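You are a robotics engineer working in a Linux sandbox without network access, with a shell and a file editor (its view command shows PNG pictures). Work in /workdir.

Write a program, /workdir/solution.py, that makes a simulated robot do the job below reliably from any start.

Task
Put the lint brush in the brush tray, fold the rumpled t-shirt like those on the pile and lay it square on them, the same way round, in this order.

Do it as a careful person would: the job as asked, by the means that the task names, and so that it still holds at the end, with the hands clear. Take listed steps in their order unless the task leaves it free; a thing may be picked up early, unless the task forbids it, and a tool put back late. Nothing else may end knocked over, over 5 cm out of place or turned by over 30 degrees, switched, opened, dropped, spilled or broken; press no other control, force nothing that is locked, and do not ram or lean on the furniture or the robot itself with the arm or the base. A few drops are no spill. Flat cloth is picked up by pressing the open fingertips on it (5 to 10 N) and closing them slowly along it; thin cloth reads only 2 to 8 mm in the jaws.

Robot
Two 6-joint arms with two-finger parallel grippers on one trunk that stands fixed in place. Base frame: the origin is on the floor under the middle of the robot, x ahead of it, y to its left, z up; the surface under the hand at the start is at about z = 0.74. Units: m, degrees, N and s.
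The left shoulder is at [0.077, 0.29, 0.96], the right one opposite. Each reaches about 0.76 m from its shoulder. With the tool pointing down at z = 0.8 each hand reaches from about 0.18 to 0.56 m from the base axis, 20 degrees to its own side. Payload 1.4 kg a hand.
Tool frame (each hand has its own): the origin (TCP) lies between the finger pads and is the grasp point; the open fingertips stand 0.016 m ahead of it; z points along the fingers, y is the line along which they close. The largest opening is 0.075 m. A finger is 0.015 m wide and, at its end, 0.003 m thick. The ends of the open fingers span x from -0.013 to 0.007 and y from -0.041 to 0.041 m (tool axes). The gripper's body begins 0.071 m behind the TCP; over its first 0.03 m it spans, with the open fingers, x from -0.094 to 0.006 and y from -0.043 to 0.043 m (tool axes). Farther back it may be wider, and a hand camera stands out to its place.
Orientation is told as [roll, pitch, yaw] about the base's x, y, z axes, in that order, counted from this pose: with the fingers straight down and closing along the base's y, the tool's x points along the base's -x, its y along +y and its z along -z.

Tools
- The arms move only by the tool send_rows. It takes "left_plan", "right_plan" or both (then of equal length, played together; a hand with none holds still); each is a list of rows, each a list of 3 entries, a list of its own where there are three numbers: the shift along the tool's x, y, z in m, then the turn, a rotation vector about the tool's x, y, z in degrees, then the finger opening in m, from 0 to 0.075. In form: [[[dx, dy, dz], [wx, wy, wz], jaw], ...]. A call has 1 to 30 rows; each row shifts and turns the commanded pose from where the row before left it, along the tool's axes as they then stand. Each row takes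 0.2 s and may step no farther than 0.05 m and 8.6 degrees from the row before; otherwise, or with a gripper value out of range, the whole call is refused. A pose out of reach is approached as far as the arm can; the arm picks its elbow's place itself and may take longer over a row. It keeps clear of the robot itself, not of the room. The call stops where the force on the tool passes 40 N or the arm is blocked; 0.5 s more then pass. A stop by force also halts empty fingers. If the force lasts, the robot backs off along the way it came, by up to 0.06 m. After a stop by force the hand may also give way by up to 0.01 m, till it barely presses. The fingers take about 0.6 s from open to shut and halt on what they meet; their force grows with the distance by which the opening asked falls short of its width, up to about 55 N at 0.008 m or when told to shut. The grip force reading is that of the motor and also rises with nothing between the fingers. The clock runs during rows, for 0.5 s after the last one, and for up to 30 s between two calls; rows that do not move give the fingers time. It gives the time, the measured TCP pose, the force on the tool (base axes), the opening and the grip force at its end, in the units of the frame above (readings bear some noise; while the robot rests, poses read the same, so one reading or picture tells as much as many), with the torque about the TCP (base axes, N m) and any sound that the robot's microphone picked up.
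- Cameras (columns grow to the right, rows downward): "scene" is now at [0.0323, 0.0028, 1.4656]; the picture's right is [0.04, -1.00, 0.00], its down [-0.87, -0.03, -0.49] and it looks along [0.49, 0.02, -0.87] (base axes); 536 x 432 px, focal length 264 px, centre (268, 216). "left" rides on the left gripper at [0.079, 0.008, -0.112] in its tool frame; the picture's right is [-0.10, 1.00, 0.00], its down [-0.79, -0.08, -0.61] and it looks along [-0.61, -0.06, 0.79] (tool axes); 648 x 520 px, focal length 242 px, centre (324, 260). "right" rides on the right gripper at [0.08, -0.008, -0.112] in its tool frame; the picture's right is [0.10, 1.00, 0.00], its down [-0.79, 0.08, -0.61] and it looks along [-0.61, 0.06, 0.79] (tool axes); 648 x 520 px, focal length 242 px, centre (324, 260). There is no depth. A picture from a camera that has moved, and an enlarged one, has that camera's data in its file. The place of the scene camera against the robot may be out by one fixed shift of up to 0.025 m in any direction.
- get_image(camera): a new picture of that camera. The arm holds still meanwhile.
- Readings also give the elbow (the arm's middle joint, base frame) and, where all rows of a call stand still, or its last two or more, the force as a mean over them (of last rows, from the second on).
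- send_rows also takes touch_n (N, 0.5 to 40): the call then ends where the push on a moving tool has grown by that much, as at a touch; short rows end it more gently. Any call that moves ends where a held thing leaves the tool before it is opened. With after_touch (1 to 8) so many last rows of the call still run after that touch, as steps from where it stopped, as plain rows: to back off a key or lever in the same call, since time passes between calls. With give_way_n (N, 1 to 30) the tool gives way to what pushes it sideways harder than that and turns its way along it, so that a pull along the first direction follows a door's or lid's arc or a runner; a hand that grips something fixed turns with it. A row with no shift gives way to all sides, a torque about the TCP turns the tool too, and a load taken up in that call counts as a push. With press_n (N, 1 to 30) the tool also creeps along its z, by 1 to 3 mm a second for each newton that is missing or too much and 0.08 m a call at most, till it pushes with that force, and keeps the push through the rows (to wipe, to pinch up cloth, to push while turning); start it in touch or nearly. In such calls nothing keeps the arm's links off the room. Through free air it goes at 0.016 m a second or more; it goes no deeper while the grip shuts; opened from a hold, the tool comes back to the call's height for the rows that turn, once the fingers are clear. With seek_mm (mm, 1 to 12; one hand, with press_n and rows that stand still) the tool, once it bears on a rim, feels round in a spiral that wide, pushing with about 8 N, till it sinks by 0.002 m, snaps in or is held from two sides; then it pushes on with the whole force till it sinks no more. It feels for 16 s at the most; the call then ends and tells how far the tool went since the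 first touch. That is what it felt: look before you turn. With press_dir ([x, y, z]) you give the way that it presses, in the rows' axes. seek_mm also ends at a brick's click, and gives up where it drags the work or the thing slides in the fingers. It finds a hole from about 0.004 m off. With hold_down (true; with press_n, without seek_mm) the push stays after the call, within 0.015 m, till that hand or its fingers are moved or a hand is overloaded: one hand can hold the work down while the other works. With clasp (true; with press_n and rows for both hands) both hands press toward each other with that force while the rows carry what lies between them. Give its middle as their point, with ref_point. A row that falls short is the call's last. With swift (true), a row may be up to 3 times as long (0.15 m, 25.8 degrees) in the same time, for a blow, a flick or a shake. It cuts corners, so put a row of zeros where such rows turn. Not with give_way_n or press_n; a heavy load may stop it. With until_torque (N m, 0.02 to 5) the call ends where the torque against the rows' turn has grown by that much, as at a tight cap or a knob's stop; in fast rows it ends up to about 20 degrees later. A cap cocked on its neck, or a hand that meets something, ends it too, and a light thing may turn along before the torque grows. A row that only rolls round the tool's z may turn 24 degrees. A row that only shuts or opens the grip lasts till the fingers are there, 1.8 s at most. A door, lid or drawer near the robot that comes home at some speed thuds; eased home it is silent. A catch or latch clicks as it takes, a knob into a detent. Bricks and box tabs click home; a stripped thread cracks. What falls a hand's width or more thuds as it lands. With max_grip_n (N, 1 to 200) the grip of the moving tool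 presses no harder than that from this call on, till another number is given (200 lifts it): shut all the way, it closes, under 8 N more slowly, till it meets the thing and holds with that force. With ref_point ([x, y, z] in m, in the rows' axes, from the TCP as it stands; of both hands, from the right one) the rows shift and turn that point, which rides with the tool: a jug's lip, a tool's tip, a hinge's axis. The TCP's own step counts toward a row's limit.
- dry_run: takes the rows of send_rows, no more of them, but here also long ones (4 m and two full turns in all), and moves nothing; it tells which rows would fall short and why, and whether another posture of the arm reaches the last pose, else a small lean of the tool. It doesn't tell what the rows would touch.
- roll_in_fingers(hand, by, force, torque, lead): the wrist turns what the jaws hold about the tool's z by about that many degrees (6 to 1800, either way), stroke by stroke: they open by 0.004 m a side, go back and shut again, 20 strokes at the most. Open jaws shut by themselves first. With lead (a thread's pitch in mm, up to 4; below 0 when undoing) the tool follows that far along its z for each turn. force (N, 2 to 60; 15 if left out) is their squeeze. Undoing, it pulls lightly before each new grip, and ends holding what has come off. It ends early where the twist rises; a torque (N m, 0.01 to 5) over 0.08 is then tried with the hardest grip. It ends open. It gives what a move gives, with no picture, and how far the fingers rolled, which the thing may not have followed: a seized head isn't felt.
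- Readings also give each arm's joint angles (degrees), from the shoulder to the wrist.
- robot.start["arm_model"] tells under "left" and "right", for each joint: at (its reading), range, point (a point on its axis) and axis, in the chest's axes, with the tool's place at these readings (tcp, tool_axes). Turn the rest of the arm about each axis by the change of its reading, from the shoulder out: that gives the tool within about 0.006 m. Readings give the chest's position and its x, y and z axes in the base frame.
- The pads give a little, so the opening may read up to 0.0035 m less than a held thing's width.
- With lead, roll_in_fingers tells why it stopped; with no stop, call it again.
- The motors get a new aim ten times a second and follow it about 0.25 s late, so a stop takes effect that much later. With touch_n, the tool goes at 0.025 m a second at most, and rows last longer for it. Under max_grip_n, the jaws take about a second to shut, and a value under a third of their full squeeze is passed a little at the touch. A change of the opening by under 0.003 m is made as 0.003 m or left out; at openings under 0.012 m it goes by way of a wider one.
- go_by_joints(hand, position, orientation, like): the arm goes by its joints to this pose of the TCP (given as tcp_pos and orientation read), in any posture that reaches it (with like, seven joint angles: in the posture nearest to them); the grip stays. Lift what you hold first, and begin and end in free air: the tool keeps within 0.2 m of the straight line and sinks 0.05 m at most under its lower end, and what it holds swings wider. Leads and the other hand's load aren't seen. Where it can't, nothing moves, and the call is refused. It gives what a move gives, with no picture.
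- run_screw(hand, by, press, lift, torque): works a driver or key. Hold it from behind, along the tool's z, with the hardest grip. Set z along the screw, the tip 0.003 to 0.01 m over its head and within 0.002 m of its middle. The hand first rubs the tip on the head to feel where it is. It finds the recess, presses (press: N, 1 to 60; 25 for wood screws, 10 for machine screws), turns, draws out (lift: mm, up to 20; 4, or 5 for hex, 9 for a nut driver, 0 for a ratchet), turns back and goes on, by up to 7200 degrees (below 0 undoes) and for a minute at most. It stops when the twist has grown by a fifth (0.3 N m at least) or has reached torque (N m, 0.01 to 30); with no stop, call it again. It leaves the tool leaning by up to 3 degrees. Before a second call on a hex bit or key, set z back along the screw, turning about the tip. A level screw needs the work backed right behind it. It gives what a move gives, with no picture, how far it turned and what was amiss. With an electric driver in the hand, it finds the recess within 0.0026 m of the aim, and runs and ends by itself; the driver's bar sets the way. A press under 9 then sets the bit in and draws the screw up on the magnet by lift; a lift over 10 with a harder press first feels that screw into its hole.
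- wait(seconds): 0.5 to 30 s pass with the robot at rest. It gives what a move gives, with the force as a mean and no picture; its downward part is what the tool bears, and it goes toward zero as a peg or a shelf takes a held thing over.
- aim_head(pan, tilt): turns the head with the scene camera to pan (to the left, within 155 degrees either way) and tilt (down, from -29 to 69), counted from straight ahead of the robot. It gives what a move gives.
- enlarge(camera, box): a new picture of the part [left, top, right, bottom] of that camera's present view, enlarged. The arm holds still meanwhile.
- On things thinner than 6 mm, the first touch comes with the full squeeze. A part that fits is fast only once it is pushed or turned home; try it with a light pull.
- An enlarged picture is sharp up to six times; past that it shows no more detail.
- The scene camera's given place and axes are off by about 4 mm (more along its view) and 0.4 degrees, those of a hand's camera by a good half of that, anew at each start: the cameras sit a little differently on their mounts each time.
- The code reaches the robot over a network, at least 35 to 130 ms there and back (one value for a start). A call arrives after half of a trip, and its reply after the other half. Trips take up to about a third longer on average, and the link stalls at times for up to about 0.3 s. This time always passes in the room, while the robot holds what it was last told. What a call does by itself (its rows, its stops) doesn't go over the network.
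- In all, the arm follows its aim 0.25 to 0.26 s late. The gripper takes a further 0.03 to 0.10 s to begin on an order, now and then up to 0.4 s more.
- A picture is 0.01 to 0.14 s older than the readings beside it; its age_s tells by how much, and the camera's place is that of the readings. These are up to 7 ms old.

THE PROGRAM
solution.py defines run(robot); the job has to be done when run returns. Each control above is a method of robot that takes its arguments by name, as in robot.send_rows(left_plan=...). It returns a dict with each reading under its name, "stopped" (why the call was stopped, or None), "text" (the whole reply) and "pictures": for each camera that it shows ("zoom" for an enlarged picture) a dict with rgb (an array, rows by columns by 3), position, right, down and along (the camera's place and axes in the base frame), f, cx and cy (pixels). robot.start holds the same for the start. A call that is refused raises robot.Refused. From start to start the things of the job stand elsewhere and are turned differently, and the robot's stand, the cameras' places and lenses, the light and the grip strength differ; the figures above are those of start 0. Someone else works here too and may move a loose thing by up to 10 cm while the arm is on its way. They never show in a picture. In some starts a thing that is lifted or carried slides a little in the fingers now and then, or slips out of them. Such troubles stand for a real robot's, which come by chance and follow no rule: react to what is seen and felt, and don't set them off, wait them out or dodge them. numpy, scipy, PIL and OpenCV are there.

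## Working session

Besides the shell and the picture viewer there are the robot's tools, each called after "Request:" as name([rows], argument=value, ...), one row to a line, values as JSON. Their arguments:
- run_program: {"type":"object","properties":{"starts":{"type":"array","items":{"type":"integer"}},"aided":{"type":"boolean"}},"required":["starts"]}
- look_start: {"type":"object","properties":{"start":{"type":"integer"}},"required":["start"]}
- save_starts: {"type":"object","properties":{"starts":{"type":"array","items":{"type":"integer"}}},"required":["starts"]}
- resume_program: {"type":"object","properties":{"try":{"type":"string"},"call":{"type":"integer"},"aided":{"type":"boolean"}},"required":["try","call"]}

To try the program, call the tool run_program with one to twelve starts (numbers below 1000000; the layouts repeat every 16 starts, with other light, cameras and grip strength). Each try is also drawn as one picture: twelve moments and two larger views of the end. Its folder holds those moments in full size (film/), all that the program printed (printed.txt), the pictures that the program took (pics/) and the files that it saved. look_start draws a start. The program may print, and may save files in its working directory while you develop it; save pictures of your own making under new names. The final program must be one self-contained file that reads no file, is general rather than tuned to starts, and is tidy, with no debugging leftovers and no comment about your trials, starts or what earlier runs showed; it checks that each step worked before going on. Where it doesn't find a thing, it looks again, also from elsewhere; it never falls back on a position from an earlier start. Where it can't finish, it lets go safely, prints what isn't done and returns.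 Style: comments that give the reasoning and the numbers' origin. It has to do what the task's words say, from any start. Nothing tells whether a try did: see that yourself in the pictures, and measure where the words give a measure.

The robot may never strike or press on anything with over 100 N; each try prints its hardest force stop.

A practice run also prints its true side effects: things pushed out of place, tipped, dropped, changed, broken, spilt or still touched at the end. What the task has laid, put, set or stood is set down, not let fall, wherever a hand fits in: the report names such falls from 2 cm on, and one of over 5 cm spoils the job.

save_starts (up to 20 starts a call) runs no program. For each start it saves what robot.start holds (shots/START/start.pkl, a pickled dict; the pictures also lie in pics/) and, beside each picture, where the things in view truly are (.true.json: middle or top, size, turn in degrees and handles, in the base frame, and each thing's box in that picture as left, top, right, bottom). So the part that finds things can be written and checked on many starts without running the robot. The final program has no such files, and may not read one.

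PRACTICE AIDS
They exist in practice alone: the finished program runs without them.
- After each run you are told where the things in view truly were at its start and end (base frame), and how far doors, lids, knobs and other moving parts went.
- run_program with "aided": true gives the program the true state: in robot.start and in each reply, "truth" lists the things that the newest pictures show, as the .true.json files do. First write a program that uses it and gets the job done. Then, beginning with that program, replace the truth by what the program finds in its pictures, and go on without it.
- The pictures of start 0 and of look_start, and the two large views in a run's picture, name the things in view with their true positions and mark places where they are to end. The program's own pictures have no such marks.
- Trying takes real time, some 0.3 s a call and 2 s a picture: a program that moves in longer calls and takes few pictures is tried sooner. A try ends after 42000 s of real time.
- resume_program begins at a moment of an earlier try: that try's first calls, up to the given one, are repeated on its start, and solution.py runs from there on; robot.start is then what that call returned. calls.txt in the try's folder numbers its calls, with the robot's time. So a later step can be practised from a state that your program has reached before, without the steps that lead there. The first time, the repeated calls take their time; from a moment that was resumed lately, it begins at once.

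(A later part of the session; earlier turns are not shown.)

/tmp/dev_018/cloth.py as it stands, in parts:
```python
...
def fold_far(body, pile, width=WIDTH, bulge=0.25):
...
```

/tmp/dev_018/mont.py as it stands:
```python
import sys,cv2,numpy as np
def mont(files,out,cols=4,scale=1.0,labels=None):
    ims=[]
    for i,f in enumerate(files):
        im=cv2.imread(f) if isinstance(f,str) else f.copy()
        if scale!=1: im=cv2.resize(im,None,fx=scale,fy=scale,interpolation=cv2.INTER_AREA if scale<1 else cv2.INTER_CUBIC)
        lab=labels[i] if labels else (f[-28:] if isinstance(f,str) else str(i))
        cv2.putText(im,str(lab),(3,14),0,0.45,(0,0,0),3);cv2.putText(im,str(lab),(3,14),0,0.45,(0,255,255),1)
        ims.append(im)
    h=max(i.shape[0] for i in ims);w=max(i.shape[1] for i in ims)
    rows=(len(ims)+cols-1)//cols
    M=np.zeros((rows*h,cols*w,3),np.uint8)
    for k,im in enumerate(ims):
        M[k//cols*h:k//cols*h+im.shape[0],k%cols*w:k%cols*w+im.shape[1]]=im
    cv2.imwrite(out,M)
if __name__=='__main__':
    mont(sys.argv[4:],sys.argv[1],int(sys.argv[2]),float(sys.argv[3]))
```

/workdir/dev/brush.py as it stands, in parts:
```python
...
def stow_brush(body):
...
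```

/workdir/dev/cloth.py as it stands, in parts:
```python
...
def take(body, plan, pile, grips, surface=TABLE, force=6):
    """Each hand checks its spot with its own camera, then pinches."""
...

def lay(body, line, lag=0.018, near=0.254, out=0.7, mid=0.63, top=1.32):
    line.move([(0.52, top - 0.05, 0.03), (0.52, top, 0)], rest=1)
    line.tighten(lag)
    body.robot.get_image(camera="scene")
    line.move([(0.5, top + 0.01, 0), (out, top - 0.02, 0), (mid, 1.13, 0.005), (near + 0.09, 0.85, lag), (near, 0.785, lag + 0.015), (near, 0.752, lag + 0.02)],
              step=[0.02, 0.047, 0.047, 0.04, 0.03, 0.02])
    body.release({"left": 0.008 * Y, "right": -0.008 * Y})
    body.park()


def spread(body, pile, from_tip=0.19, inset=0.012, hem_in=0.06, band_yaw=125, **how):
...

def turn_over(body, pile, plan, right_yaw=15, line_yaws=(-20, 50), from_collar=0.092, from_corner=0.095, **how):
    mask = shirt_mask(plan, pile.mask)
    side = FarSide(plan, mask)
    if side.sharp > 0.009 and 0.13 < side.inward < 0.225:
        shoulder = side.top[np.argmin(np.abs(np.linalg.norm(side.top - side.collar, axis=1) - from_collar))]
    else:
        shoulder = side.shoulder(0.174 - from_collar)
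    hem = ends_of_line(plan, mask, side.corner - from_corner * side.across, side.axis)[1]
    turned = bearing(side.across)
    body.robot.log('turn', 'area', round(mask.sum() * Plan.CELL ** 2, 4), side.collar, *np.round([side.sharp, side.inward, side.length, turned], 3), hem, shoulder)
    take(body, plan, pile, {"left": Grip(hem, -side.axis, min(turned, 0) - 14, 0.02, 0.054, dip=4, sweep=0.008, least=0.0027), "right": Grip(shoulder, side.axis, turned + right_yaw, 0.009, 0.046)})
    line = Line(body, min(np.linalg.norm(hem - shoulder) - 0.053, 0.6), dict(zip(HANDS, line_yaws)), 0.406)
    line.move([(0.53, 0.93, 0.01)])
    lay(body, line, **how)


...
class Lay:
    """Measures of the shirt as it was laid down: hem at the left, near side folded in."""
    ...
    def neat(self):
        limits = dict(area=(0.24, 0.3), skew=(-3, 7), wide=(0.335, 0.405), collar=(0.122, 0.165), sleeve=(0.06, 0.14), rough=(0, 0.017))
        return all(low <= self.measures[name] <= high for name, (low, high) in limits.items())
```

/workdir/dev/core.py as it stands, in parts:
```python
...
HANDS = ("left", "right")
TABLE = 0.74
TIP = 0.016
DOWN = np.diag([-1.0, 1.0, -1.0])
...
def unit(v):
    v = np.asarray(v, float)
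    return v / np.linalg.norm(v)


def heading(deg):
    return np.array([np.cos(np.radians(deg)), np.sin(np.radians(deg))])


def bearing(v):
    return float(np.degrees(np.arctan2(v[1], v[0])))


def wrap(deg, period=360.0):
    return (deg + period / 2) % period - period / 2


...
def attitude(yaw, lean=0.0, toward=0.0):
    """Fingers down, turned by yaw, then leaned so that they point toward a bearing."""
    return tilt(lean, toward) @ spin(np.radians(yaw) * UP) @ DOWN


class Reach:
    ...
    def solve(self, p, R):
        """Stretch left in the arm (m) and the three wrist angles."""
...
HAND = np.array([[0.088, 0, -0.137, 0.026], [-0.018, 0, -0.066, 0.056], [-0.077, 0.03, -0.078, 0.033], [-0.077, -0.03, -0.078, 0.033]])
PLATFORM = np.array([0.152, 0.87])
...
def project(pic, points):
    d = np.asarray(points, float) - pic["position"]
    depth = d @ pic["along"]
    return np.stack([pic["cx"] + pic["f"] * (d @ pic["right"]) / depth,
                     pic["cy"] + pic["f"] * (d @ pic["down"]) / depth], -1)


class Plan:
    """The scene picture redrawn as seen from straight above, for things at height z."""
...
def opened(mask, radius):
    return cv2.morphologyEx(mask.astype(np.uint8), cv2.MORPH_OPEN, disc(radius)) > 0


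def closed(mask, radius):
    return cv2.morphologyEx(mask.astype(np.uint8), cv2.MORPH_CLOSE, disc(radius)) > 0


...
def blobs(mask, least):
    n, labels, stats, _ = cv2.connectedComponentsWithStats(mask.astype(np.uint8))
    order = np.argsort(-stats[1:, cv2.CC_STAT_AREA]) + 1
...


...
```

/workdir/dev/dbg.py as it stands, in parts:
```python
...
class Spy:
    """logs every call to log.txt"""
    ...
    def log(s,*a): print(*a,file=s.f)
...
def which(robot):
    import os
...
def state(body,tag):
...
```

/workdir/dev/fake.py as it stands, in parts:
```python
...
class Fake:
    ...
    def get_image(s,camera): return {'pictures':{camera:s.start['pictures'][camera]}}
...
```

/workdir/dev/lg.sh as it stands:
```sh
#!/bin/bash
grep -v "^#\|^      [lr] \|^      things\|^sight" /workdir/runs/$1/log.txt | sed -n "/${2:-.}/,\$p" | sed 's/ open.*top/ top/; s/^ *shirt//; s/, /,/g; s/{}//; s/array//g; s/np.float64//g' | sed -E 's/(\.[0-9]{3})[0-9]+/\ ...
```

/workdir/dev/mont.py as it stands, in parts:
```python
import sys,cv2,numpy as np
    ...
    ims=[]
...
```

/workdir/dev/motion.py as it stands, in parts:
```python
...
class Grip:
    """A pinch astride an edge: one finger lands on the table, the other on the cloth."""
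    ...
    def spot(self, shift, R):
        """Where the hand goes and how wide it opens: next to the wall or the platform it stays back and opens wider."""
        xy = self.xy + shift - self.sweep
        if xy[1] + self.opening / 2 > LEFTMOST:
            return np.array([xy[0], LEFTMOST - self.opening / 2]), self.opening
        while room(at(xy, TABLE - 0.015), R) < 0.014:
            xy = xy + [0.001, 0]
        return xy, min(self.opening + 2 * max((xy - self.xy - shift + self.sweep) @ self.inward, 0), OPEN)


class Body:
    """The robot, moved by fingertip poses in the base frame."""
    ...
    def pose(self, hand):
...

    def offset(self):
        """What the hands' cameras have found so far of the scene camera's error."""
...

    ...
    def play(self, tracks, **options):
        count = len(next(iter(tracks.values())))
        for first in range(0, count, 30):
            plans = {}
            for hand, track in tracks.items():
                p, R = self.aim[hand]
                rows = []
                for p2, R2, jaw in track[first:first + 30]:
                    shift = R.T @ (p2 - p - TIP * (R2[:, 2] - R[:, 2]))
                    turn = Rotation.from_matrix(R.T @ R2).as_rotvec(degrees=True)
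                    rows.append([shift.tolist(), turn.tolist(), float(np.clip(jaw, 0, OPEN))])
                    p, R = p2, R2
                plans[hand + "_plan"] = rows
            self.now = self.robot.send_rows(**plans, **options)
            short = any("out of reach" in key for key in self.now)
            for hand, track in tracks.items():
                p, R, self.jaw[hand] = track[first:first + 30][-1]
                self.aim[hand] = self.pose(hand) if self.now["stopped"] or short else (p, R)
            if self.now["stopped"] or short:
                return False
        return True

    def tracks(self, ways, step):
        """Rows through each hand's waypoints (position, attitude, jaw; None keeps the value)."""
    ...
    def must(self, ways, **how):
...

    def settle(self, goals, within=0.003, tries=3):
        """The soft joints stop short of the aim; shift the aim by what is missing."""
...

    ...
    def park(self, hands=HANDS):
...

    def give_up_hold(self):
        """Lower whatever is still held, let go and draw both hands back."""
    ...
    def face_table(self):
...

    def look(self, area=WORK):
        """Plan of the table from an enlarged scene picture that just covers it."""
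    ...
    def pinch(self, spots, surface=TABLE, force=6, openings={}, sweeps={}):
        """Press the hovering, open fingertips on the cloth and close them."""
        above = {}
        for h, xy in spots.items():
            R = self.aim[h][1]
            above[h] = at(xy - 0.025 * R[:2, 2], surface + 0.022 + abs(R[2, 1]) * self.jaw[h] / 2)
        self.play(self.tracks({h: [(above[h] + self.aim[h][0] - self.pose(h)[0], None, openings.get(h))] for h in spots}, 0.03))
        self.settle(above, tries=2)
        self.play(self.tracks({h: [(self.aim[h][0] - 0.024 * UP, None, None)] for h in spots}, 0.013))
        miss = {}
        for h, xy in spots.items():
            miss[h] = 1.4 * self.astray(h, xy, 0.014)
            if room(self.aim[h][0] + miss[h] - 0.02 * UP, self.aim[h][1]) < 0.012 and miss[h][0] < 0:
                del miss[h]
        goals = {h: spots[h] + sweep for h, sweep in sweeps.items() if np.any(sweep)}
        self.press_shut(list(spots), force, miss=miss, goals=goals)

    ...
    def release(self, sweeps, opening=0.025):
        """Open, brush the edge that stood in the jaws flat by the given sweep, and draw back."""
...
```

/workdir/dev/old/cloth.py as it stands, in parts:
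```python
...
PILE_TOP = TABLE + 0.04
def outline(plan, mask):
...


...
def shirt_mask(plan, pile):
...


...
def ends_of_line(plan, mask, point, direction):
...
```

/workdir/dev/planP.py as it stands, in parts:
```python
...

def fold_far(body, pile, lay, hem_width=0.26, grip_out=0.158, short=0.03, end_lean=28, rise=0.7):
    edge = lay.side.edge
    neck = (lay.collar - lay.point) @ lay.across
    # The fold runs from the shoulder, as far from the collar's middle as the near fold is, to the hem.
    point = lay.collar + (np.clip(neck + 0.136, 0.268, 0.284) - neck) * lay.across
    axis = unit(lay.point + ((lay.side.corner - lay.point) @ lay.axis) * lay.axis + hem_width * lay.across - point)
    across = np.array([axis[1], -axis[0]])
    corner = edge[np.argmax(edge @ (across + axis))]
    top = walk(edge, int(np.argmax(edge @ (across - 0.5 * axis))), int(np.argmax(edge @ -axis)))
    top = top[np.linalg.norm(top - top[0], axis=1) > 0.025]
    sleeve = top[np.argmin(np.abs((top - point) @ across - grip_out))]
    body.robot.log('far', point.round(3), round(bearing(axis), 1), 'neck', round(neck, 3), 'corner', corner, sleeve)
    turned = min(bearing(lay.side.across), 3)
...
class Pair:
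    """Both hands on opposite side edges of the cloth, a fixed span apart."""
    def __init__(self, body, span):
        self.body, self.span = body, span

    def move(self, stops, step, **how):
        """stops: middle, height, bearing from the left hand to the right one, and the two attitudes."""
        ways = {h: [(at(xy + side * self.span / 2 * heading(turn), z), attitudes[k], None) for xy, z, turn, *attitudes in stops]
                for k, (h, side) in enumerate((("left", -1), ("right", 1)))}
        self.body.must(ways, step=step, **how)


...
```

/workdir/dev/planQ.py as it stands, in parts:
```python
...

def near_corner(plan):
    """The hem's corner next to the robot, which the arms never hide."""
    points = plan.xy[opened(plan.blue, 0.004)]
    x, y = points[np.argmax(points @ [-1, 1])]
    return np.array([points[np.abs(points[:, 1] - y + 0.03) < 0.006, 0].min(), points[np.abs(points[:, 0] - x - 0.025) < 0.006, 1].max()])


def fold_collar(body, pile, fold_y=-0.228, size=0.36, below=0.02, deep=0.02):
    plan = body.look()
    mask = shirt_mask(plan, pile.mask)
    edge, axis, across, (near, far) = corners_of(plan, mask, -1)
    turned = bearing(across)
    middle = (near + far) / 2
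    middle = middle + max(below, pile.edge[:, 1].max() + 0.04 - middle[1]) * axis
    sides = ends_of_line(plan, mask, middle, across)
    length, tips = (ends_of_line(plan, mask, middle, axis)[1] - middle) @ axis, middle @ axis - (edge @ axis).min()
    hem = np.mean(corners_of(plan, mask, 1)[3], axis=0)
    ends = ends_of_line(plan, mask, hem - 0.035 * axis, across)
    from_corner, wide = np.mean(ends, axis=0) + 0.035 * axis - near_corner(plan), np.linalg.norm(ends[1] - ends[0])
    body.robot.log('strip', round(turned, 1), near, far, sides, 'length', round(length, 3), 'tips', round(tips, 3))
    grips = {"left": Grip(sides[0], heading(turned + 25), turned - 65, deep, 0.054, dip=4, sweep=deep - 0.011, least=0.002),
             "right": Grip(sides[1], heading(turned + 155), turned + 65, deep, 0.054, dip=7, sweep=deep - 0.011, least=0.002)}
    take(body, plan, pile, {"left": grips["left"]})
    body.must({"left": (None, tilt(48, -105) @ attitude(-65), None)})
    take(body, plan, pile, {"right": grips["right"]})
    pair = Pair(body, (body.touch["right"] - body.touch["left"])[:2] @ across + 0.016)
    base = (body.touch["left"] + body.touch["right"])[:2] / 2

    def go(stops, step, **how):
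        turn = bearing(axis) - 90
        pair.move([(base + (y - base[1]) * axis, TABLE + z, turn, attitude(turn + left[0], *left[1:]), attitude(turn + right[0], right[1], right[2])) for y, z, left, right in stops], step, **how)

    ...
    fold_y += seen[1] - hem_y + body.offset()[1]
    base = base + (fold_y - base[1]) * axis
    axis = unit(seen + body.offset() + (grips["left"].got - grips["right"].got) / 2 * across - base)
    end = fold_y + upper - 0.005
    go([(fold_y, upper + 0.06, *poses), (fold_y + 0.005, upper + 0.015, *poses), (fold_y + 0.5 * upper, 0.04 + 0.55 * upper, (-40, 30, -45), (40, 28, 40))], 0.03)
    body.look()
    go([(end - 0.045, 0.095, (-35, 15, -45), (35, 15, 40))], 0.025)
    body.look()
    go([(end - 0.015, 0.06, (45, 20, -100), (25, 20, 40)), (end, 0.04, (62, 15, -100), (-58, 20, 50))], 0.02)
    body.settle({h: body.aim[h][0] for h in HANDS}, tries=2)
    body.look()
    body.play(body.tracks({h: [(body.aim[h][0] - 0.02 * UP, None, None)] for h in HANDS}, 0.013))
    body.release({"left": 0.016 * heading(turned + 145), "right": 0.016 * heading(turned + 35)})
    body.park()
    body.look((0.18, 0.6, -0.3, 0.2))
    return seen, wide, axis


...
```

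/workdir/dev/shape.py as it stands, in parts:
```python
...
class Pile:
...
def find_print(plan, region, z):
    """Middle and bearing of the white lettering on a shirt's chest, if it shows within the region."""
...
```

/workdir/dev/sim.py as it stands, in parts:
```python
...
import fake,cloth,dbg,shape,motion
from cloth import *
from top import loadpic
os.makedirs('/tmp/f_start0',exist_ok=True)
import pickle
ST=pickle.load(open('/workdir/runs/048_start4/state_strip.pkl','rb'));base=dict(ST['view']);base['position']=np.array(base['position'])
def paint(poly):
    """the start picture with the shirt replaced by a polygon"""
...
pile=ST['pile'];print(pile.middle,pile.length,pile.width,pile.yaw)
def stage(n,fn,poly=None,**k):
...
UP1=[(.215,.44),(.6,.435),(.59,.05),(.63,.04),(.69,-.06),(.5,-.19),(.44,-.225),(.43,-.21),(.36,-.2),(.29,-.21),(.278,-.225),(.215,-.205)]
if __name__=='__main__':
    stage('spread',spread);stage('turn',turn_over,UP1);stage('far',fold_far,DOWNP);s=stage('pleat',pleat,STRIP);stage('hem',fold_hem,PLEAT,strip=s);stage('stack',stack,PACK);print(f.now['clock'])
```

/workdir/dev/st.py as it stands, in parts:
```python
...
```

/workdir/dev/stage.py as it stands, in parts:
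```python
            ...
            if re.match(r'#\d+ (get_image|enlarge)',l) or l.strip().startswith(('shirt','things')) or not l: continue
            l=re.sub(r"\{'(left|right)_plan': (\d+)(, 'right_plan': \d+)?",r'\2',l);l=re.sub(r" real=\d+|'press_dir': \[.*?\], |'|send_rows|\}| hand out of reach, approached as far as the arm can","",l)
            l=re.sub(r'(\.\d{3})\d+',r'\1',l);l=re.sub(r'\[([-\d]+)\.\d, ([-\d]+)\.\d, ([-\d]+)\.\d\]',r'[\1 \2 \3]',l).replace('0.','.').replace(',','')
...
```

```bash
cd /workdir/dev; python3 - <<'E'
import re
P=open('planP.py').read();Q=open('planQ.py').read()
def fn(src,name):
    m=re.search(r'^(def|class) '+name+r'\b.*?(?=^\S|\Z)',src[src.index('\n'):],re.S|re.M)
    i=src.index(m.group(1)+' '+name);j=re.search(r'\n\n\n|\Z',src[i:]).start()
    return src[i:i+j].rstrip()+'\n'
s='from cloth import *\n\n\n'+'\n\n'.join([fn(P,'fold_far'),fn(P,'corners_of'),fn(P,'Pair'),fn(Q,'near_corner'),fn(Q,'fold_collar')])
s=s.replace('hem_width=0.26, grip_out=0.158','hem_width=0.275, grip_out=0.178').replace('np.clip(neck + 0.136, 0.268, 0.284)','np.clip(neck + 0.124, 0.243, 0.258)')
s=s.replace('deep, 0.054, dip=7, sweep','deep, 0.054, dip=1, sweep')
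s+='''

def hanging(body):
    """How far the middle line of the hanging packet is to the left of the hands' middle, under the hands and at the fold."""
    middle = (body.pose("left")[0] + body.pose("right")[0]) / 2
    pic = body.look((0.3, 0.8, -0.33, 0.33)).pic
    # The same picture with x and z swapped, so that the plan is drawn in the upright plane of the packet's face.
    swapped = {key: np.array(pic[key])[::-1] for key in ("position", "right", "down", "along")}
    face = Plan({**pic, **swapped}, middle[0] - body.offset()[0] - 0.025, (TABLE, middle[2] - 0.07, -0.22, 0.22))
    mask = blobs(opened(closed(face.blue, 0.012), 0.008), 0.01)[0]
    bottom = np.percentile(face.xy[mask][:, 0], 2)
    heights = np.linspace(bottom + 0.03, middle[2] - 0.08, 15)
    sides = np.array([ends_of_line(face, mask, z * X, Y) for z in heights])[..., 1]
    line = np.polyfit(heights, sides.mean(1) + body.offset()[1] - middle[1], 1)
    body.robot.log('hang', middle.round(3), 'drop', round(middle[2] - bottom, 3), sides[::7].round(3).tolist(), np.polyval(line, [middle[2], bottom]).round(3))
    return np.clip(np.polyval(line, [middle[2], bottom]), -0.04, 0.04)


def stack(body, pile, hem, wide, axis, beyond=0.038, force=13, least_deep=0.03):
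    plan = body.look()
    plan = Plan(plan.pic, TABLE + 0.012, plan.area)
    mask = shirt_mask(plan, pile.mask)
    edge = outline(plan, mask)
    across = np.array([axis[1], -axis[0]])
    turned = bearing(across)
    sides = ends_of_line(plan, mask, hem - beyond * axis, across)
    up = (edge - sides[0]) @ axis
    hang, band = -np.percentile(up, 8), up.max()
    body.robot.log('packet', round(turned, 1), sides, 'hang', round(hang, 3), 'band', round(band, 3), 'wide', np.ptp(edge @ across).round(3), find_print(plan, mask, TABLE + 0.025))
    grips = {}
    for h, side, inward, dip, lean in zip(HANDS, sides, (heading(-20), heading(174)), (12, 9), (32, 24)):
        deep = np.clip(abs((side - hem) @ across) - wide / 2 + 0.022, least_deep, 0.05)
        grips[h] = Grip(side - deep * (inward @ axis) * axis, inward, wrap(bearing(inward), 180) + 90, deep, deep + 0.029, dip, lean, deep / 2 + 0.006, 0.0034)
    take(body, plan, pile, grips, force=force)
    pair = Pair(body, (body.touch["right"] - body.touch["left"])[:2] @ across + 0.012)
    mid = (body.touch["left"] + body.touch["right"])[:2] / 2
    high = PILE_TOP + hang + 0.04

    def go(stops, step, exact=False):
        pair.move([(xy, z, turn, attitude(*l), attitude(*r)) for xy, z, turn, l, r in stops], step, exact)

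    go([(mid - 0.025 * axis, 0.85, turned, (62, 0, 0), (90, 40, 90)), (mid - 0.06 * axis + 0.02 * across, 0.95, turned - 5, (35, 20, 0), (85, 50, 90))], 0.03)
    body.look()
    go([(mid - 0.07 * axis + 0.02 * across, 1.05, turned - 25, (10, 45, -30), (65, 55, 80)), (np.array([0.37, 0.0]), high, -90, (-25, 58, -60), (25, 55, 60))], 0.03, True)
    top, bottom = hanging(body)
    ahead = heading(wrap(pile.yaw, 180))
    left = np.array([-ahead[1], ahead[0]])
    last = bearing(ahead) - 90
    end = pile.middle + body.offset() + (hang - band) / 2 * ahead - top * left
    start = end - (hang - 0.016) * ahead + (top - bottom) * left
    body.robot.log('carry', pair.span, start, end)
    go([(np.array([0.37, -0.14]), high, -90, (-40, 72, -80), (15, 50, 50)), (np.array([0.33, -0.27]), high, -90, (-40, 72, -90), (0, 35, 0)), (start, high, last, (-35, 72, -90), (-10, 30, -30))], 0.03, True)
    body.robot.get_image(camera="scene")
    go([(start, high - 0.04, last, (-35, 72, -90), (-10, 30, -30)), (start + 0.2 * (end - start), high - 0.08, last, (-30, 70, -85), (-5, 30, -10)),
        (end - 0.05 * ahead, PILE_TOP + 0.11, last, (-43, 59, -74), (5, 35, 20)), (end - 0.005 * ahead, PILE_TOP + 0.05, last, (-37, 58, -72), (10, 35, 35))], 0.025, True)
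    go([(end, PILE_TOP + 0.025, last, (-32, 58, -72), (10, 30, 50))], 0.015)
    body.look((0.16, 0.62, -0.6, -0.2))
    body.release({"left": 0.02 * left, "right": -0.02 * left}, opening=0.03)
    body.go({"left": (np.array([0.35, -0.08, 0.93]), attitude(-30), None), "right": (np.array([0.35, -0.52, 0.96]), attitude(-30), None)})
    body.park()
'''
s=s.replace('''        self.body, self.span = body, span

    def move(self, stops, step, **how):''','''        self.body, self.span = body, span
        self.lead = {h: np.zeros(3) for h in HANDS}

    def move(self, stops, step, exact=False):''').replace('''heading(turn), z), attitudes[k], None)''','''heading(turn), z) + self.lead[h], attitudes[k], None)''').replace('''        self.body.must(ways, step=step, **how)
''','''        body = self.body
        body.must(ways, step=step)
        if exact:
            # The taut cloth may hold the hands short of the span; that part of their lag is left alone.
            goals = {h: ways[h][-1][0] - self.lead[h] for h in HANDS}
            line = unit(goals["right"] - goals["left"])
            short = line * max(self.span - (body.pose("right")[0] - body.pose("left")[0]) @ line, 0) / 2
            body.settle({"left": goals["left"] + short, "right": goals["right"] - short}, tries=2)
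            self.lead = {h: 0.7 * (body.aim[h][0] - goals[h]) for h in HANDS}
''').replace("    def go(stops, step, **how):\n        turn","    def go(stops, step, exact=False):\n        turn").replace("in stops], step, **how)","in stops], step, exact)")
s=s.replace('''(-58, 20, 50))], 0.02)
    body.settle({h: body.aim[h][0] for h in HANDS}, tries=2)''','''(-58, 20, 50))], 0.02, True)''')
open('fold.py','w').write(s)
m=open('motion.py').read()
m=m.replace("surface + 0.022 + abs(R[2, 1]) * self.jaw[h] / 2)","surface + 0.022 + abs(R[2, 1]) * self.jaw[h] / 2 + max(0.013 * R[2, 0], 0))")
open('motion.py','w').write(m)
c=open('cloth.py').read()
c=c.replace("from_collar=0.092, from_corner=0.095","from_collar=0.074, from_corner=0.088").replace("collar=(0.122, 0.165)","collar=(0.105, 0.145)").replace("area=(0.24, 0.3), skew=(-3, 7)","area=(0.235, 0.3), skew=(-5, 5)")
c=c.replace("def lay(body, line, lag=0.018, near=0.254, out=0.7, mid=0.63, top=1.32):","def lay(body, line, lag=0.018, near=0.254, out=0.75, mid=0.72, top=1.32):")
c=c.replace("(out, top - 0.02, 0), (mid, 1.13, 0.005),","(out - 0.045, top - 0.02, 0), (out, 1.235, 0), (mid, 1.13, 0.005),").replace("step=[0.02, 0.047, 0.047, 0.04, 0.03, 0.02]","step=[0.02, 0.047, 0.047, 0.047, 0.04, 0.03, 0.02]")
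open('cloth.py','w').write(c)
E
grep -n "out of reach" -r ../runs/05[23]*/log.txt | cut -c1-50,100-330
cat > /tmp/simQ.py <<'E'
import sys;sys.path.insert(0,'/workdir/dev')
from sim import *
from fold import *
import fold
STRIP=[(.235,.435),(.505,.435),(.495,-.22),(.455,-.245),(.44,-.23),(.37,-.22),(.3,-.23),(.292,-.245),(.25,-.22)]
PACK=[(.228,.11),(.29,.13),(.44,.13),(.51,.11),(.51,-.225),(.228,-.225)]
seq=[.435,.11,.075]
fold.near_corner=lambda *a:np.array([.235,seq.pop(0)])
fold.hanging=lambda b:(0,0)
if len(sys.argv)>1:
    mv=Pair.move
    def move(s,stops,step,*a):
        for st in stops:
            mv(s,[st],step if not isinstance(step,list) else .03)
            print(np.round(st[0],3),round(st[1],3),*[(h[0],np.round(q[1]).tolist(),round(float(q[0]),3),b.aim[h][1][:,0].round(1).tolist()) for h in HANDS for q in [b.reach[h].solve(b.aim[h][0]-TIP*b.aim[h][1][:,2],b.aim[h][1])]])
    Pair.move=move
for o,m in((.73,.68),(.76,.75)): stage("turn",lambda b,p:turn_over(b,p,b.look(),out=o,mid=m),UP1)
s=stage("collar",fold_collar,STRIP);stage("stack",lambda b,p:stack(b,p,*s),PACK);print(f.now['clock'])
E
python3 /tmp/simQ.py
```

```text
../runs/053_start4/log.txt:4:#2 send_rows {'left_p hand out of reach, approached as far as the arm can: row 25 (row 25: the arm would meet the robot's body; short by 0.007 m and 0.0 degrees)
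[ 0.35925879 -0.40008081] 0.35367617797851564 0.28262661743164064 0.4373640716075897
-- turn from call 1
-- turn from call 22
-- collar from call 43
CLOSE call 66 0.004 Lrail-Rcam 16 [[0.27, 0.08, 0.8], [0.49, 0.07, 0.8]]
-- stack from call 71
171.4
```

```bash
cd /workdir/dev; python3 - <<'E'
m=open('motion.py').read()
m=m.replace('''            short = any("out of reach" in key for key in self.now)
            for hand, track in tracks.items():
                p, R, self.jaw[hand] = track[first:first + 30][-1]
                self.aim[hand] = self.pose(hand) if self.now["stopped"] or short else (p, R)
            if self.now["stopped"] or short:
                return False
''','''            arrived = not self.now["stopped"]
            for hand, track in tracks.items():
                p, R, self.jaw[hand] = track[first:first + 30][-1]
                short = any(key.startswith(hand) and "out of reach" in key for key in self.now)
                self.aim[hand] = self.pose(hand) if self.now["stopped"] or short else (p, R)
                arrived = arrived and np.linalg.norm(self.aim[hand][0] - p) < 0.02
            if not arrived:
                return False
''')
open('motion.py','w').write(m)
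E
grep -h -o "!![^:]*:" ../runs/*/log.txt | sort | uniq -c; grep -h -A4 "out of reach" ../runs/04*/log.txt | cut -c1-250 | head -24
```

```text
     77 !!left hand out of reach, approached as far as the arm can:
    113 !!right hand out of reach, approached as far as the arm can:
#12 send_rows {'left_plan': 2} t=296.7 real=107 !!left hand out of reach, approached as far as the arm can: row 2 (row 2: the arm would meet the robot's body; short by 0.008 m and 0.0 degrees)
      l [0.232, -0.1674, 0.7863] [8.1, -6.4, -84.7] F [3.6, -10.0, -1.3] w 0.0598 g 0.1
#13 send_rows {'left_plan': 1} t=297.5 real=107 !!left hand out of reach, approached as far as the arm can: row 1 (row 1: the arm would meet the robot's body; short by 0.008 m and 0.0 degrees)
      l [0.2319, -0.1673, 0.7862] [8.1, -6.3, -84.7] F [2.8, -8.7, -1.3] w 0.0598 g 0.1
#14 send_rows {'left_plan': 2} t=298.4 real=115
      l [0.2333, -0.1733, 0.7771] [8.5, -8.1, -84.8] F [-0.1, 6.2, 1.4] w 0.0598 g 0.1
#15 send_rows {'left_plan': 10, 'press_n': 10, 'press_dir': [0.10973431109104527, -0.14005032312149154, 0.9840448607471813], 'max_grip_n': 35} t=300.5 real=139 !!left hand out of reach, approached as far as the arm can: row 5 (row 5: the arm would me
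      l [0.2337, -0.1755, 0.7631] [9.0, -8.7, -84.8] F [-1.4, 8.7, 2.2] w 0.0418 g 0.2
#16 send_rows {'left_plan': 2} t=302.0 real=159
      l [0.2304, -0.1707, 0.8151] [8.2, -7.0, -84.8] F [3.0, -7.9, -0.8] w 0.0 g 0.0
#17 send_rows {'left_plan': 1} t=303.3 real=160
--
#19 send_rows {'left_plan': 2} t=304.3 real=162 !!left hand out of reach, approached as far as the arm can: row 2 (row 2: the arm would meet the robot's body; short by 0.012 m and 0.0 degrees)
      l [0.2306, -0.1704, 0.7884] [8.5, -7.4, -85.3] F [2.7, -9.9, 0.2] w 0.0598 g 0.1
#20 send_rows {'left_plan': 1} t=305.1 real=162 !!left hand out of reach, approached as far as the arm can: row 1 (row 1: the arm would meet the robot's body; short by 0.008 m and 0.0 degrees)
      l [0.2303, -0.1703, 0.788] [8.5, -7.3, -85.3] F [1.9, -4.1, 1.3] w 0.0598 g 0.0
#21 send_rows {'left_plan': 2} t=306.0 real=165 !!left hand out of reach, approached as far as the arm can: row 2 (row 2: the arm would meet the robot's body; short by 0.011 m and 0.0 degrees)
      l [0.2309, -0.1715, 0.7836] [8.6, -7.8, -85.3] F [0.7, -0.4, 2.2] w 0.0598 g 0.0
#22 send_rows {'left_plan': 10, 'press_n': 12, 'press_dir': [0.1357155724343044, -0.14815181859101084, 0.9796082492746809], 'max_grip_n': 35} t=308.1 real=187 !!left hand out of reach, approached as far as the arm can: row 5 (row 5: the arm would mee
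      l [0.232, -0.1712, 0.7633] [8.9, -7.6, -85.3] F [-0.8, 5.1, 2.1] w 0.0409 g 0.7
#23 send_rows {'left_plan': 2} t=309.6 real=205
      l [0.2299, -0.1668, 0.8169] [8.3, -6.1, -85.3] F [-3.5, 11.4, -2.5] w 0.0 g 22.4
#24 send_rows {'left_plan': 1, 'right_plan': 1} t=311.2 real=207
--
```

```bash
cd /workdir/dev; python3 - <<'E'
m=open('motion.py').read()
m=m.replace('''arrived = arrived and np.linalg.norm(self.aim[hand][0] - p) < 0.02''','''arrived = arrived and np.linalg.norm(self.aim[hand][0] - p) < 0.02 and not (short and "press_n" in options)''')
open('motion.py','w').write(m)
import glob,re
from core import *
seen=set()
for f in sorted(glob.glob('../runs/0[3-5]*/log.txt')):
    L=open(f).read().split('\n')
    for i,l in enumerate(L):
        m=re.search(r"(\w+) hand out of reach.*row (\d+): the arm would meet the robot's body; short by ([\d.]+)",l)
        if m:
            n=int(re.search(r"_plan': (\d+)",l).group(1))
            if int(m.group(2))!=n: continue
            for k in (1,2):
                if L[i+k].strip().startswith(m.group(1)[0]+' '):
                    v=[float(x) for x in re.findall(r'-?\d+\.\d+',L[i+k])];R=Rotation.from_euler('xyz',v[3:6],degrees=True).as_matrix()@DOWN;tip=np.array(v[:3])+TIP*R[:,2]
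                    key=(f,round(v[5]/10))
                    if key in seen: continue
                    seen.add(key)
                    gap = np.maximum((tip + HAND[:, :3] @ R.T)[:, ::2] - PLATFORM, 0)
                    print(f[8:18],m.group(1),v[:6],m.group(3),(np.linalg.norm(gap, axis=1) - HAND[:, 3]).round(3))
E
```

```text
035_start0 left [0.2363, 0.0561, 0.8331, 13.7, 24.3, -84.5] 0.01 [0.093 0.02  0.075 0.016]
040_start0 left [0.232, -0.1674, 0.7863, 8.1, -6.4, -84.7] 0.008 [0.033 0.018 0.074 0.015]
040_start0 left [0.2306, -0.1704, 0.7884, 8.5, -7.4, -85.3] 0.012 [0.032 0.016 0.072 0.013]
048_start3 left [0.2349, -0.1345, 0.8201, 7.0, 1.2, -90.7] 0.004 [0.074 0.021 0.072 0.012]
053_start4 left [0.2251, 0.0333, 0.8275, -14.8, 31.6, 61.8] 0.007 [0.085 0.025 0.045 0.099]
```

```bash
cd /workdir/dev; python3 - <<'E'
from core import *
for v in ([0.2251, 0.0333, 0.8275, -14.8, 31.6, 61.8],[0.2289, 0.0353, 0.8217,-18.8, 33.3, 59.4],[0.2262, 0.0456, 0.7742,-17.9, 33.3, 60.2],[0.2363, 0.0561, 0.8331, 13.7, 24.3, -84.5],[0.232, -0.1674, 0.7863, 8.1, -6.4, -84.7]):
    R=Rotation.from_euler('xyz',v[3:6],degrees=True).as_matrix()@DOWN
    print([np.round(np.array(v[:3])+R@q,3)[::2].tolist() for q in([.006,.043,-.071],[.006,.043,-.1],[-.094,.043,-.071],[.006,-.043,-.071],[-.094,-.043,-.071],[.079,.008,-.112])])
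E
```

```text
[[0.184, 0.88], [0.185, 0.904], [0.225, 0.827], [0.263, 0.898], [0.303, 0.846], [0.188, 0.959]]
[[0.187, 0.87], [0.186, 0.893], [0.229, 0.815], [0.264, 0.893], [0.307, 0.838], [0.187, 0.952]]
[[0.184, 0.823], [0.184, 0.846], [0.226, 0.768], [0.262, 0.845], [0.304, 0.79], [0.185, 0.905]]
[[0.264, 0.908], [0.258, 0.933], [0.272, 0.867], [0.18, 0.889], [0.189, 0.848], [0.215, 0.967]]
[[0.263, 0.862], [0.259, 0.89], [0.272, 0.873], [0.178, 0.849], [0.188, 0.861], [0.216, 0.889]]
```

```bash
cd /workdir/dev; sed -i 's/        while room(at(xy, TABLE - 0.015), R) < 0.014:/        while xy[0] < 0.228 or room(at(xy, TABLE - 0.015), R) < 0.014:/' motion.py
cat > ../solution.py <<'E'
import sys;sys.path.insert(0,'/workdir/dev')
from fold import *
import dbg,traceback
def run(robot):
    robot=dbg.Spy(robot);b=Body(robot);k=dbg.which(robot)%6
    how=dict(zip(('out','mid'),[(.73,.68),(.75,.72),(.76,.76)][k%3]))
    try:
        b.face_table();b.park();stow_brush(b);pile=b.pile=Pile(b.look());dbg.state(b,'brush')
        spread(b,pile,**how)
        for n in range(5):
            dbg.state(b,f'down{n}');plan=b.look();lay=Lay(plan,pile);robot.log('lay',lay.face_up,lay.neat(),{k:round(float(v),3) for k,v in lay.measures.items()})
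            if n and n%2==0 and not lay.face_up and (lay.measures['sleeve']>.06 and .09<lay.measures['collar']<.155 or n==4): break
            turn_over(b,pile,plan,**how)
        fold_far(b,pile,lay);dbg.state(b,'strip')
        s=fold_collar(b,pile);robot.log('S',s);dbg.state(b,'packet')
        stack(b,pile,*s);dbg.state(b,'done')
    except Exception as e: print(repr(e),traceback.format_exc().split('\n')[-6:-3]);b.give_up_hold()
    b.look();b.look((.16,.62,-.6,-.2))
E
cat > /tmp/th.py <<'E'
import sys;sys.path.insert(0,'/workdir/dev')
from sim import *
from fold import *
p=paint([(.3,.45),(.31,.45),(.31,.46)]);q=dict(p,position=p['position']+[.004,.001,-.013])
cv2.fillPoly(p['rgb'],[np.round(project(q,[(.345,.15,1.07),(.345,-.13,1.07),(.345,-.16,.82),(.345,.12,.82)])).astype(np.int32)],[65,105,145]);f.cur=p
b.must({'left':(np.array([.37,.12,1.07]),attitude(-25,58,-60),0),'right':(np.array([.37,-.12,1.07]),attitude(25,55,60),0)})
print(hanging(b));print(open('/tmp/f_start0/log.txt').read()[-150:])
E
python3 /tmp/th.py; python3 /tmp/simQ.py
```

```text
[ 0.35925879 -0.40008081] 0.35367617797851564 0.28262661743164064 0.4373640716075897
[ 0.00821733 -0.02212915]
ne', 'box': [158, 156, 364, 278]} t=None real=0
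hang [ 0.37 -0.    1.07] drop 0.252 [[-0.159, 0.122], [-0.151, 0.13], [-0.143, 0.14]] [ 0.008 -0.022]

[ 0.35925879 -0.40008081] 0.35367617797851564 0.28262661743164064 0.4373640716075897
-- turn from call 1
-- turn from call 22
-- collar from call 43
CLOSE call 66 0.004 Lrail-Rcam 16 [[0.27, 0.08, 0.8], [0.49, 0.07, 0.8]]
-- stack from call 71
171.4
```

Request:
run_program(starts=[6,7,8,9,10,11], aided=true)

```text
start 6: the program ran to its end; ended at 339 s after 209 calls; force stops 0; side effects: none; picture: runs/054_start6/film.png
truly, at the start (base frame, m): lint brush middle [0.502, 0.333, 0.752], turned 4.0 degrees; brush tray top [0.71, -0.353, 0.744], turned -71.0 degrees; cleanroom t-shirt middle [0.451, -0.041, 0.754], its own corners (two of the hem, then the upper outer ends) [[0.212, 0.164, 0.742], [0.201, -0.19, 0.764], [0.577, -0.237, 0.743], [0.594, 0.231, 0.747]], the middle of its top edge [0.597, -0.049, 0.77], 44% lying open; folded cleanroom t-shirt middle [0.366, -0.396, 0.769], turned -89.0 degrees; folded cleanroom t-shirt middle [0.384, -0.403, 0.749], turned -92.0 degrees
truly, at the end (base frame, m): lint brush middle [0.71, -0.329, 0.756], turned -71.0 degrees; brush tray top [0.709, -0.352, 0.744], turned -70.0 degrees; cleanroom t-shirt middle [0.363, -0.381, 0.797], its own corners (two of the hem, then the upper outer ends) [[0.463, -0.318, 0.807], [0.462, -0.405, 0.789], [0.336, -0.394, 0.785], [0.41, -0.344, 0.799]], the middle of its top edge [0.51, -0.313, 0.781], 25% lying open; folded cleanroom t-shirt middle [0.366, -0.396, 0.769], turned -89.0 degrees; folded cleanroom t-shirt middle [0.384, -0.403, 0.749], turned -92.0 degrees

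start 7: the program ran to its end; ended at 353 s after 223 calls; force stops 0; side effects: none; picture: runs/054_start7/film.png
truly, at the start (base frame, m): lint brush middle [0.441, 0.303, 0.752], turned -21.0 degrees; brush tray top [0.677, -0.358, 0.744], turned -80.0 degrees; cleanroom t-shirt middle [0.451, -0.041, 0.754], its own corners (two of the hem, then the upper outer ends) [[0.212, 0.164, 0.742], [0.201, -0.19, 0.764], [0.577, -0.237, 0.743], [0.594, 0.231, 0.747]], the middle of its top edge [0.597, -0.049, 0.77], 44% lying open; folded cleanroom t-shirt middle [0.367, -0.396, 0.769], turned -89.0 degrees; folded cleanroom t-shirt middle [0.385, -0.403, 0.749], turned -91.0 degrees; brush tray middle [0.677, -0.358, 0.752], turned -80.0 degrees
truly, at the end (base frame, m): lint brush middle [0.67, -0.337, 0.756], turned -85.0 degrees; brush tray top [0.677, -0.358, 0.744], turned -80.0 degrees; cleanroom t-shirt middle [0.36, -0.362, 0.797], its own corners (two of the hem, then the upper outer ends) [[0.455, -0.299, 0.8], [0.449, -0.44, 0.787], [0.386, -0.352, 0.802], [0.349, -0.321, 0.797]], the middle of its top edge [0.491, -0.277, 0.784], 23% lying open; folded cleanroom t-shirt middle [0.367, -0.396, 0.769], turned -89.0 degrees; folded cleanroom t-shirt middle [0.385, -0.403, 0.749], turned -91.0 degrees

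start 8: the program ran to its end; ended at 341 s after 209 calls; force stops 0; side effects: none; picture: runs/054_start8/film.png
truly, at the start (base frame, m): lint brush middle [0.351, 0.264, 0.752], turned -6.0 degrees; brush tray top [0.753, -0.282, 0.744], turned -85.0 degrees; cleanroom t-shirt middle [0.451, -0.041, 0.754], its own corners (two of the hem, then the upper outer ends) [[0.212, 0.164, 0.742], [0.201, -0.19, 0.764], [0.577, -0.237, 0.743], [0.594, 0.231, 0.747]], the middle of its top edge [0.597, -0.049, 0.77], 44% lying open; folded cleanroom t-shirt middle [0.367, -0.396, 0.769], turned -89.0 degrees; folded cleanroom t-shirt middle [0.385, -0.403, 0.749], turned -91.0 degrees
truly, at the end (base frame, m): lint brush middle [0.736, -0.27, 0.756], turned -87.0 degrees; brush tray top [0.75, -0.281, 0.744], turned -85.0 degrees; cleanroom t-shirt middle [0.309, -0.387, 0.799], its own corners (two of the hem, then the upper outer ends) [[0.393, -0.402, 0.784], [0.381, -0.479, 0.799], [0.269, -0.439, 0.805], [0.399, -0.278, 0.78]], the middle of its top edge [0.477, -0.366, 0.787], 26% lying open; folded cleanroom t-shirt middle [0.367, -0.396, 0.769], turned -89.0 degrees; folded cleanroom t-shirt middle [0.385, -0.403, 0.749], turned -91.0 degrees

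start 9: the program ran to its end; ended at 354 s after 217 calls; force stops 1, the hardest at 48 N; side effects: lint brush was let fall 3 cm into its place; picture: runs/054_start9/film.png
truly, at the start (base frame, m): lint brush middle [0.404, 0.315, 0.752], turned -45.0 degrees; brush tray top [0.696, -0.401, 0.744], turned -85.0 degrees; cleanroom t-shirt middle [0.451, -0.041, 0.754], its own corners (two of the hem, then the upper outer ends) [[0.212, 0.164, 0.742], [0.201, -0.19, 0.764], [0.577, -0.237, 0.743], [0.594, 0.231, 0.747]], the middle of its top edge [0.597, -0.049, 0.77], 44% lying open; folded cleanroom t-shirt middle [0.367, -0.396, 0.769], turned -89.0 degrees; folded cleanroom t-shirt middle [0.385, -0.403, 0.749], turned -91.0 degrees
truly, at the end (base frame, m): lint brush middle [0.722, -0.403, 0.756], turned -91.0 degrees; brush tray top [0.696, -0.401, 0.744], turned -85.0 degrees; cleanroom t-shirt middle [0.335, -0.408, 0.801], its own corners (two of the hem, then the upper outer ends) [[0.363, -0.448, 0.783], [0.386, -0.493, 0.781], [0.313, -0.418, 0.787], [0.391, -0.305, 0.78]], the middle of its top edge [0.45, -0.366, 0.795], 25% lying open; folded cleanroom t-shirt middle [0.367, -0.396, 0.769], turned -89.0 degrees; folded cleanroom t-shirt middle [0.385, -0.403, 0.749], turned -91.0 degrees

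start 10: the program ran to its end; ended at 327 s after 198 calls; force stops 0; side effects: none; picture: runs/054_start10/film.png
truly, at the start (base frame, m): lint brush middle [0.452, 0.317, 0.752], turned 6.0 degrees; brush tray top [0.73, -0.36, 0.744], turned -95.0 degrees; cleanroom t-shirt middle [0.451, -0.041, 0.754], its own corners (two of the hem, then the upper outer ends) [[0.212, 0.164, 0.742], [0.201, -0.19, 0.764], [0.577, -0.237, 0.743], [0.594, 0.231, 0.747]], the middle of its top edge [0.597, -0.049, 0.77], 44% lying open; folded cleanroom t-shirt middle [0.367, -0.396, 0.769], turned -89.0 degrees; folded cleanroom t-shirt middle [0.385, -0.403, 0.749], turned -91.0 degrees
truly, at the end (base frame, m): lint brush middle [0.729, -0.353, 0.756], turned -98.0 degrees; brush tray top [0.727, -0.36, 0.744], turned -94.0 degrees; cleanroom t-shirt middle [0.333, -0.377, 0.799], its own corners (two of the hem, then the upper outer ends) [[0.475, -0.267, 0.781], [0.232, -0.244, 0.757], [0.301, -0.491, 0.78], [0.316, -0.261, 0.784]], the middle of its top edge [0.479, -0.364, 0.781], 25% lying open; folded cleanroom t-shirt middle [0.367, -0.396, 0.769], turned -89.0 degrees; folded cleanroom t-shirt middle [0.385, -0.403, 0.749], turned -91.0 degrees

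start 11: the program ran to its end; ended at 350 s after 214 calls; force stops 0; side effects: none; picture: runs/054_start11/film.png
truly, at the start (base frame, m): lint brush middle [0.47, 0.322, 0.752], turned 12.0 degrees; cleanroom t-shirt middle [0.451, -0.041, 0.754], its own corners (two of the hem, then the upper outer ends) [[0.212, 0.164, 0.742], [0.201, -0.19, 0.764], [0.577, -0.237, 0.743], [0.594, 0.231, 0.747]], the middle of its top edge [0.597, -0.049, 0.77], 44% lying open; folded cleanroom t-shirt middle [0.367, -0.396, 0.769], turned -89.0 degrees; folded cleanroom t-shirt middle [0.385, -0.403, 0.749], turned -91.0 degrees
truly, at the end (base frame, m): lint brush middle [0.713, -0.36, 0.756], turned -106.0 degrees; brush tray top [0.718, -0.359, 0.744], turned -103.0 degrees; cleanroom t-shirt middle [0.346, -0.379, 0.797], its own corners (two of the hem, then the upper outer ends) [[0.45, -0.334, 0.794], [0.473, -0.405, 0.787], [0.313, -0.398, 0.786], [0.34, -0.324, 0.812]], the middle of its top edge [0.464, -0.315, 0.781], 25% lying open; folded cleanroom t-shirt middle [0.367, -0.396, 0.769], turned -89.0 degrees; folded cleanroom t-shirt middle [0.385, -0.403, 0.749], turned -91.0 degrees
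Brush: the fingers missed the brush's handle
```

```bash
cd /workdir; for s in 6 7 8 9 10 11; do echo "== $s"; grep "^lay\|^far\|^held\|^strip\|^packet\|^hang\|^carry" runs/054_start$s/log.txt | sed "s/'//g; s/array//g; s/np.float64//g; s/: /=/g; s/,//g; s/white.*//" | sed -E 's/(\.[0-9]{3})[0-9]+/\1/g' | cut -c1-190; done; python3 dev/st.py view/a.png 6 .0028 054 down1,down2,strip,packet; cp view/a.png view/b.png; cd dev; python3 fin.py 6 .0014 '054*'
```

```text
== 6
lay False False {area=0.221 skew=-3.567 wide=0.373 collar=0.078 sleeve=0.061 rough=0.033 turned=-1.077 
lay True True {area=0.249 skew=3.119 wide=0.346 collar=0.141 sleeve=0.096 rough=0.009 turned=1.26 
lay False True {area=0.252 skew=3.129 wide=0.354 collar=0.144 sleeve=0.089 rough=0.011 turned=2.272 
far [ 0.502 -0.234] 90.8 neck 0.144 corner [0.572 0.442] [ 0.678 -0.09 ]
held {left=(0.042) right=(0.032)}
strip 4.9 [ 0.269 -0.226] [ 0.527 -0.158] (([ 0.265 -0.183]) ([ 0.508  -0.162])) length 0.605 tips 0.063
packet -2.3 (([0.255 0.007]) ([ 0.538 -0.003])) hang 0.218 band 0.083 wide 0.344 (([ 0.414 -0.033]) 179.415 0.143)
hang [ 3.680e-01 -1.000e-03  1.038e+00] drop 0.284 [[-0.023 0.08] [-0.113 0.09] [-0.219 0.106]] [-0.127  0.052]
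carry 0.195 [ 0.224 -0.431] [ 0.424 -0.347]
== 7
lay False False {area=0.224 skew=-7.164 wide=0.375 collar=0.173 sleeve=0.101 rough=0.015 turned=-0.147 
lay False False {area=0.251 skew=-2.138 wide=0.369 collar=0.0 sleeve=0.111 rough=0.011 turned=0.125 
lay False True {area=0.247 skew=2.038 wide=0.35 collar=0.121 sleeve=0.094 rough=0.012 turned=-0.324 
far [ 0.471 -0.255] 87.2 neck 0.121 corner [0.58  0.422] [ 0.656 -0.126]
held {left=(0.030) right=(0.030)}
strip -0.4 [ 0.245 -0.247] [ 0.488 -0.240] (([ 0.249  -0.209]) ([ 0.490 -0.211])) length 0.627 tips 0.044
packet -4.3 (([0.247  0.031]) ([0.526 0.010])) hang 0.226 band 0.106 wide 0.304 (([0.358 0.002]) -178.074 0.125)
hang [ 0.37  -0.     1.047] drop 0.268 [[-0.045 0.082] [-0.219 0.106] [-0.219 0.122]] [-0.116  0.041]
carry 0.220 [ 0.207 -0.431] [ 0.417 -0.349]
== 8
lay False False {area=0.242 skew=-1.262 wide=0.398 collar=0.12 sleeve=0.075 rough=0.041 turned=-0.952 
lay True False {area=0.267 skew=2.897 wide=0.359 collar=0.184 sleeve=0.096 rough=0.016 turned=-1.329 
lay False False {area=0.254 skew=1.76 wide=0.354 collar=0.103 sleeve=0.114 rough=0.013 turned=-0.028 
far [ 0.468 -0.249] 87.2 neck 0.103 corner [0.58  0.414] [ 0.652 -0.15 ]
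held {left=(0.035) right=(0.022)}
strip 0.7 [ 0.242 -0.246] [ 0.495 -0.215] (([ 0.243 -0.207]) ([ 0.478 -0.205])) length 0.631 tips 0.042
packet -4.8 (([0.219 0.032]) ([0.508 0.007])) hang 0.198 band 0.174 wide 0.312 (([0.362 0.038]) 170.938 0.132)
hang [3.700e-01 1.000e-03 1.019e+00] drop 0.272 [[-0.195 0.094] [-0.177 0.122] [-0.149 0.136]] [ 0.017 -0.062]
carry 0.219 [ 0.185 -0.348] [ 0.367 -0.405]
== 9
lay False False {area=0.25 skew=3.941 wide=0.359 collar=0.1 sleeve=0.076 rough=0.018 turned=0.963 
lay True False {area=0.259 skew=2.272 wide=0.347 collar=0.145 sleeve=0.11 rough=0.01 turned=0.638 
lay False True {area=0.258 skew=0.493 wide=0.367 collar=0.128 sleeve=0.102 rough=0.011 turned=1.473 
far [ 0.504 -0.252] 89.5 neck 0.128 corner [0.602 0.428] [ 0.684 -0.124]
held {left=(0.026) right=(0.025)}
strip 2.3 [ 0.272 -0.242] [ 0.519   -0.197] (([ 0.273 -0.205]) ([ 0.502 -0.195])) length 0.629 tips 0.059
packet -3.0 (([0.255 0.049]) ([0.536 0.034])) hang 0.252 band 0.098 wide 0.323 (([ 0.384 -0.005]) -173.888 0.128)
hang [ 3.680e-01 -1.000e-03  1.072e+00] drop 0.322 [[-0.143 0.04] [-0.177 0.084] [-0.219 0.116]] [-0.06  -0.048]
carry 0.205 [ 0.200 -0.360] [ 0.437 -0.357]
== 10
lay False False {area=0.264 skew=-4.477 wide=0.406 collar=0.095 sleeve=0.096 rough=0.013 turned=-0.368 
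lay True False {area=0.263 skew=3.789 wide=0.352 collar=0.151 sleeve=0.102 rough=0.01 turned=0.08 
lay False True {area=0.251 skew=4.642 wide=0.349 collar=0.134 sleeve=0.081 rough=0.013 turned=0.413 
far [ 0.494 -0.248] 89.0 neck 0.134 corner [0.58 0.44] [ 0.674 -0.114]
held {left=(0.010) right=(0.030)}
strip 0.5 [ 0.247 -0.226] [ 0.505 -0.206 ] (([ 0.255 -0.197]) ([ 0.498 -0.195])) length 0.629 tips 0.052
packet 0.6 (([0.235 0.027]) ([0.522  0.030])) hang 0.258 band 0.082 wide 0.314 (([ 0.351 -0.058]) 175.567 0.132)
hang [0.37  0.002 1.079] drop 0.296 [[0.021 0.128] [-0.093 0.182] [-0.135 0.162]] [-0.015  0.084]
carry 0.213 [ 0.200 -0.434] [ 0.442 -0.378]
== 11
lay False False {area=0.239 skew=-2.056 wide=0.387 collar=0.0 sleeve=0.08 rough=0.041 turned=-2.293 
lay False False {area=0.245 skew=0.957 wide=0.348 collar=0.102 sleeve=0.106 rough=0.012 turned=0.343 
lay False False {area=0.252 skew=4.439 wide=0.328 collar=0.128 sleeve=0.11 rough=0.011 turned=0.918 
far [ 0.477 -0.247] 89.0 neck 0.128 corner [0.544 0.442] [ 0.658 -0.106]
held {left=(0.024) right=(0.025)}
strip 1.5 [ 0.252 -0.238] [ 0.493 -0.226] (([ 0.255 -0.215]) ([ 0.484 -0.209])) length 0.651 tips 0.034
packet -2.0 (([0.221 0.020]) ([0.512  0.010])) hang 0.238 band 0.096 wide 0.328 (([ 0.363 -0.035]) -177.816 0.137)
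hang [ 0.37  -0.     1.058] drop 0.274 [[-0.013 0.124] [-0.101 0.134] [-0.145 0.142]] [-0.046  0.063]
carry 0.212 [ 0.205 -0.438] [ 0.425  -0.355]
```

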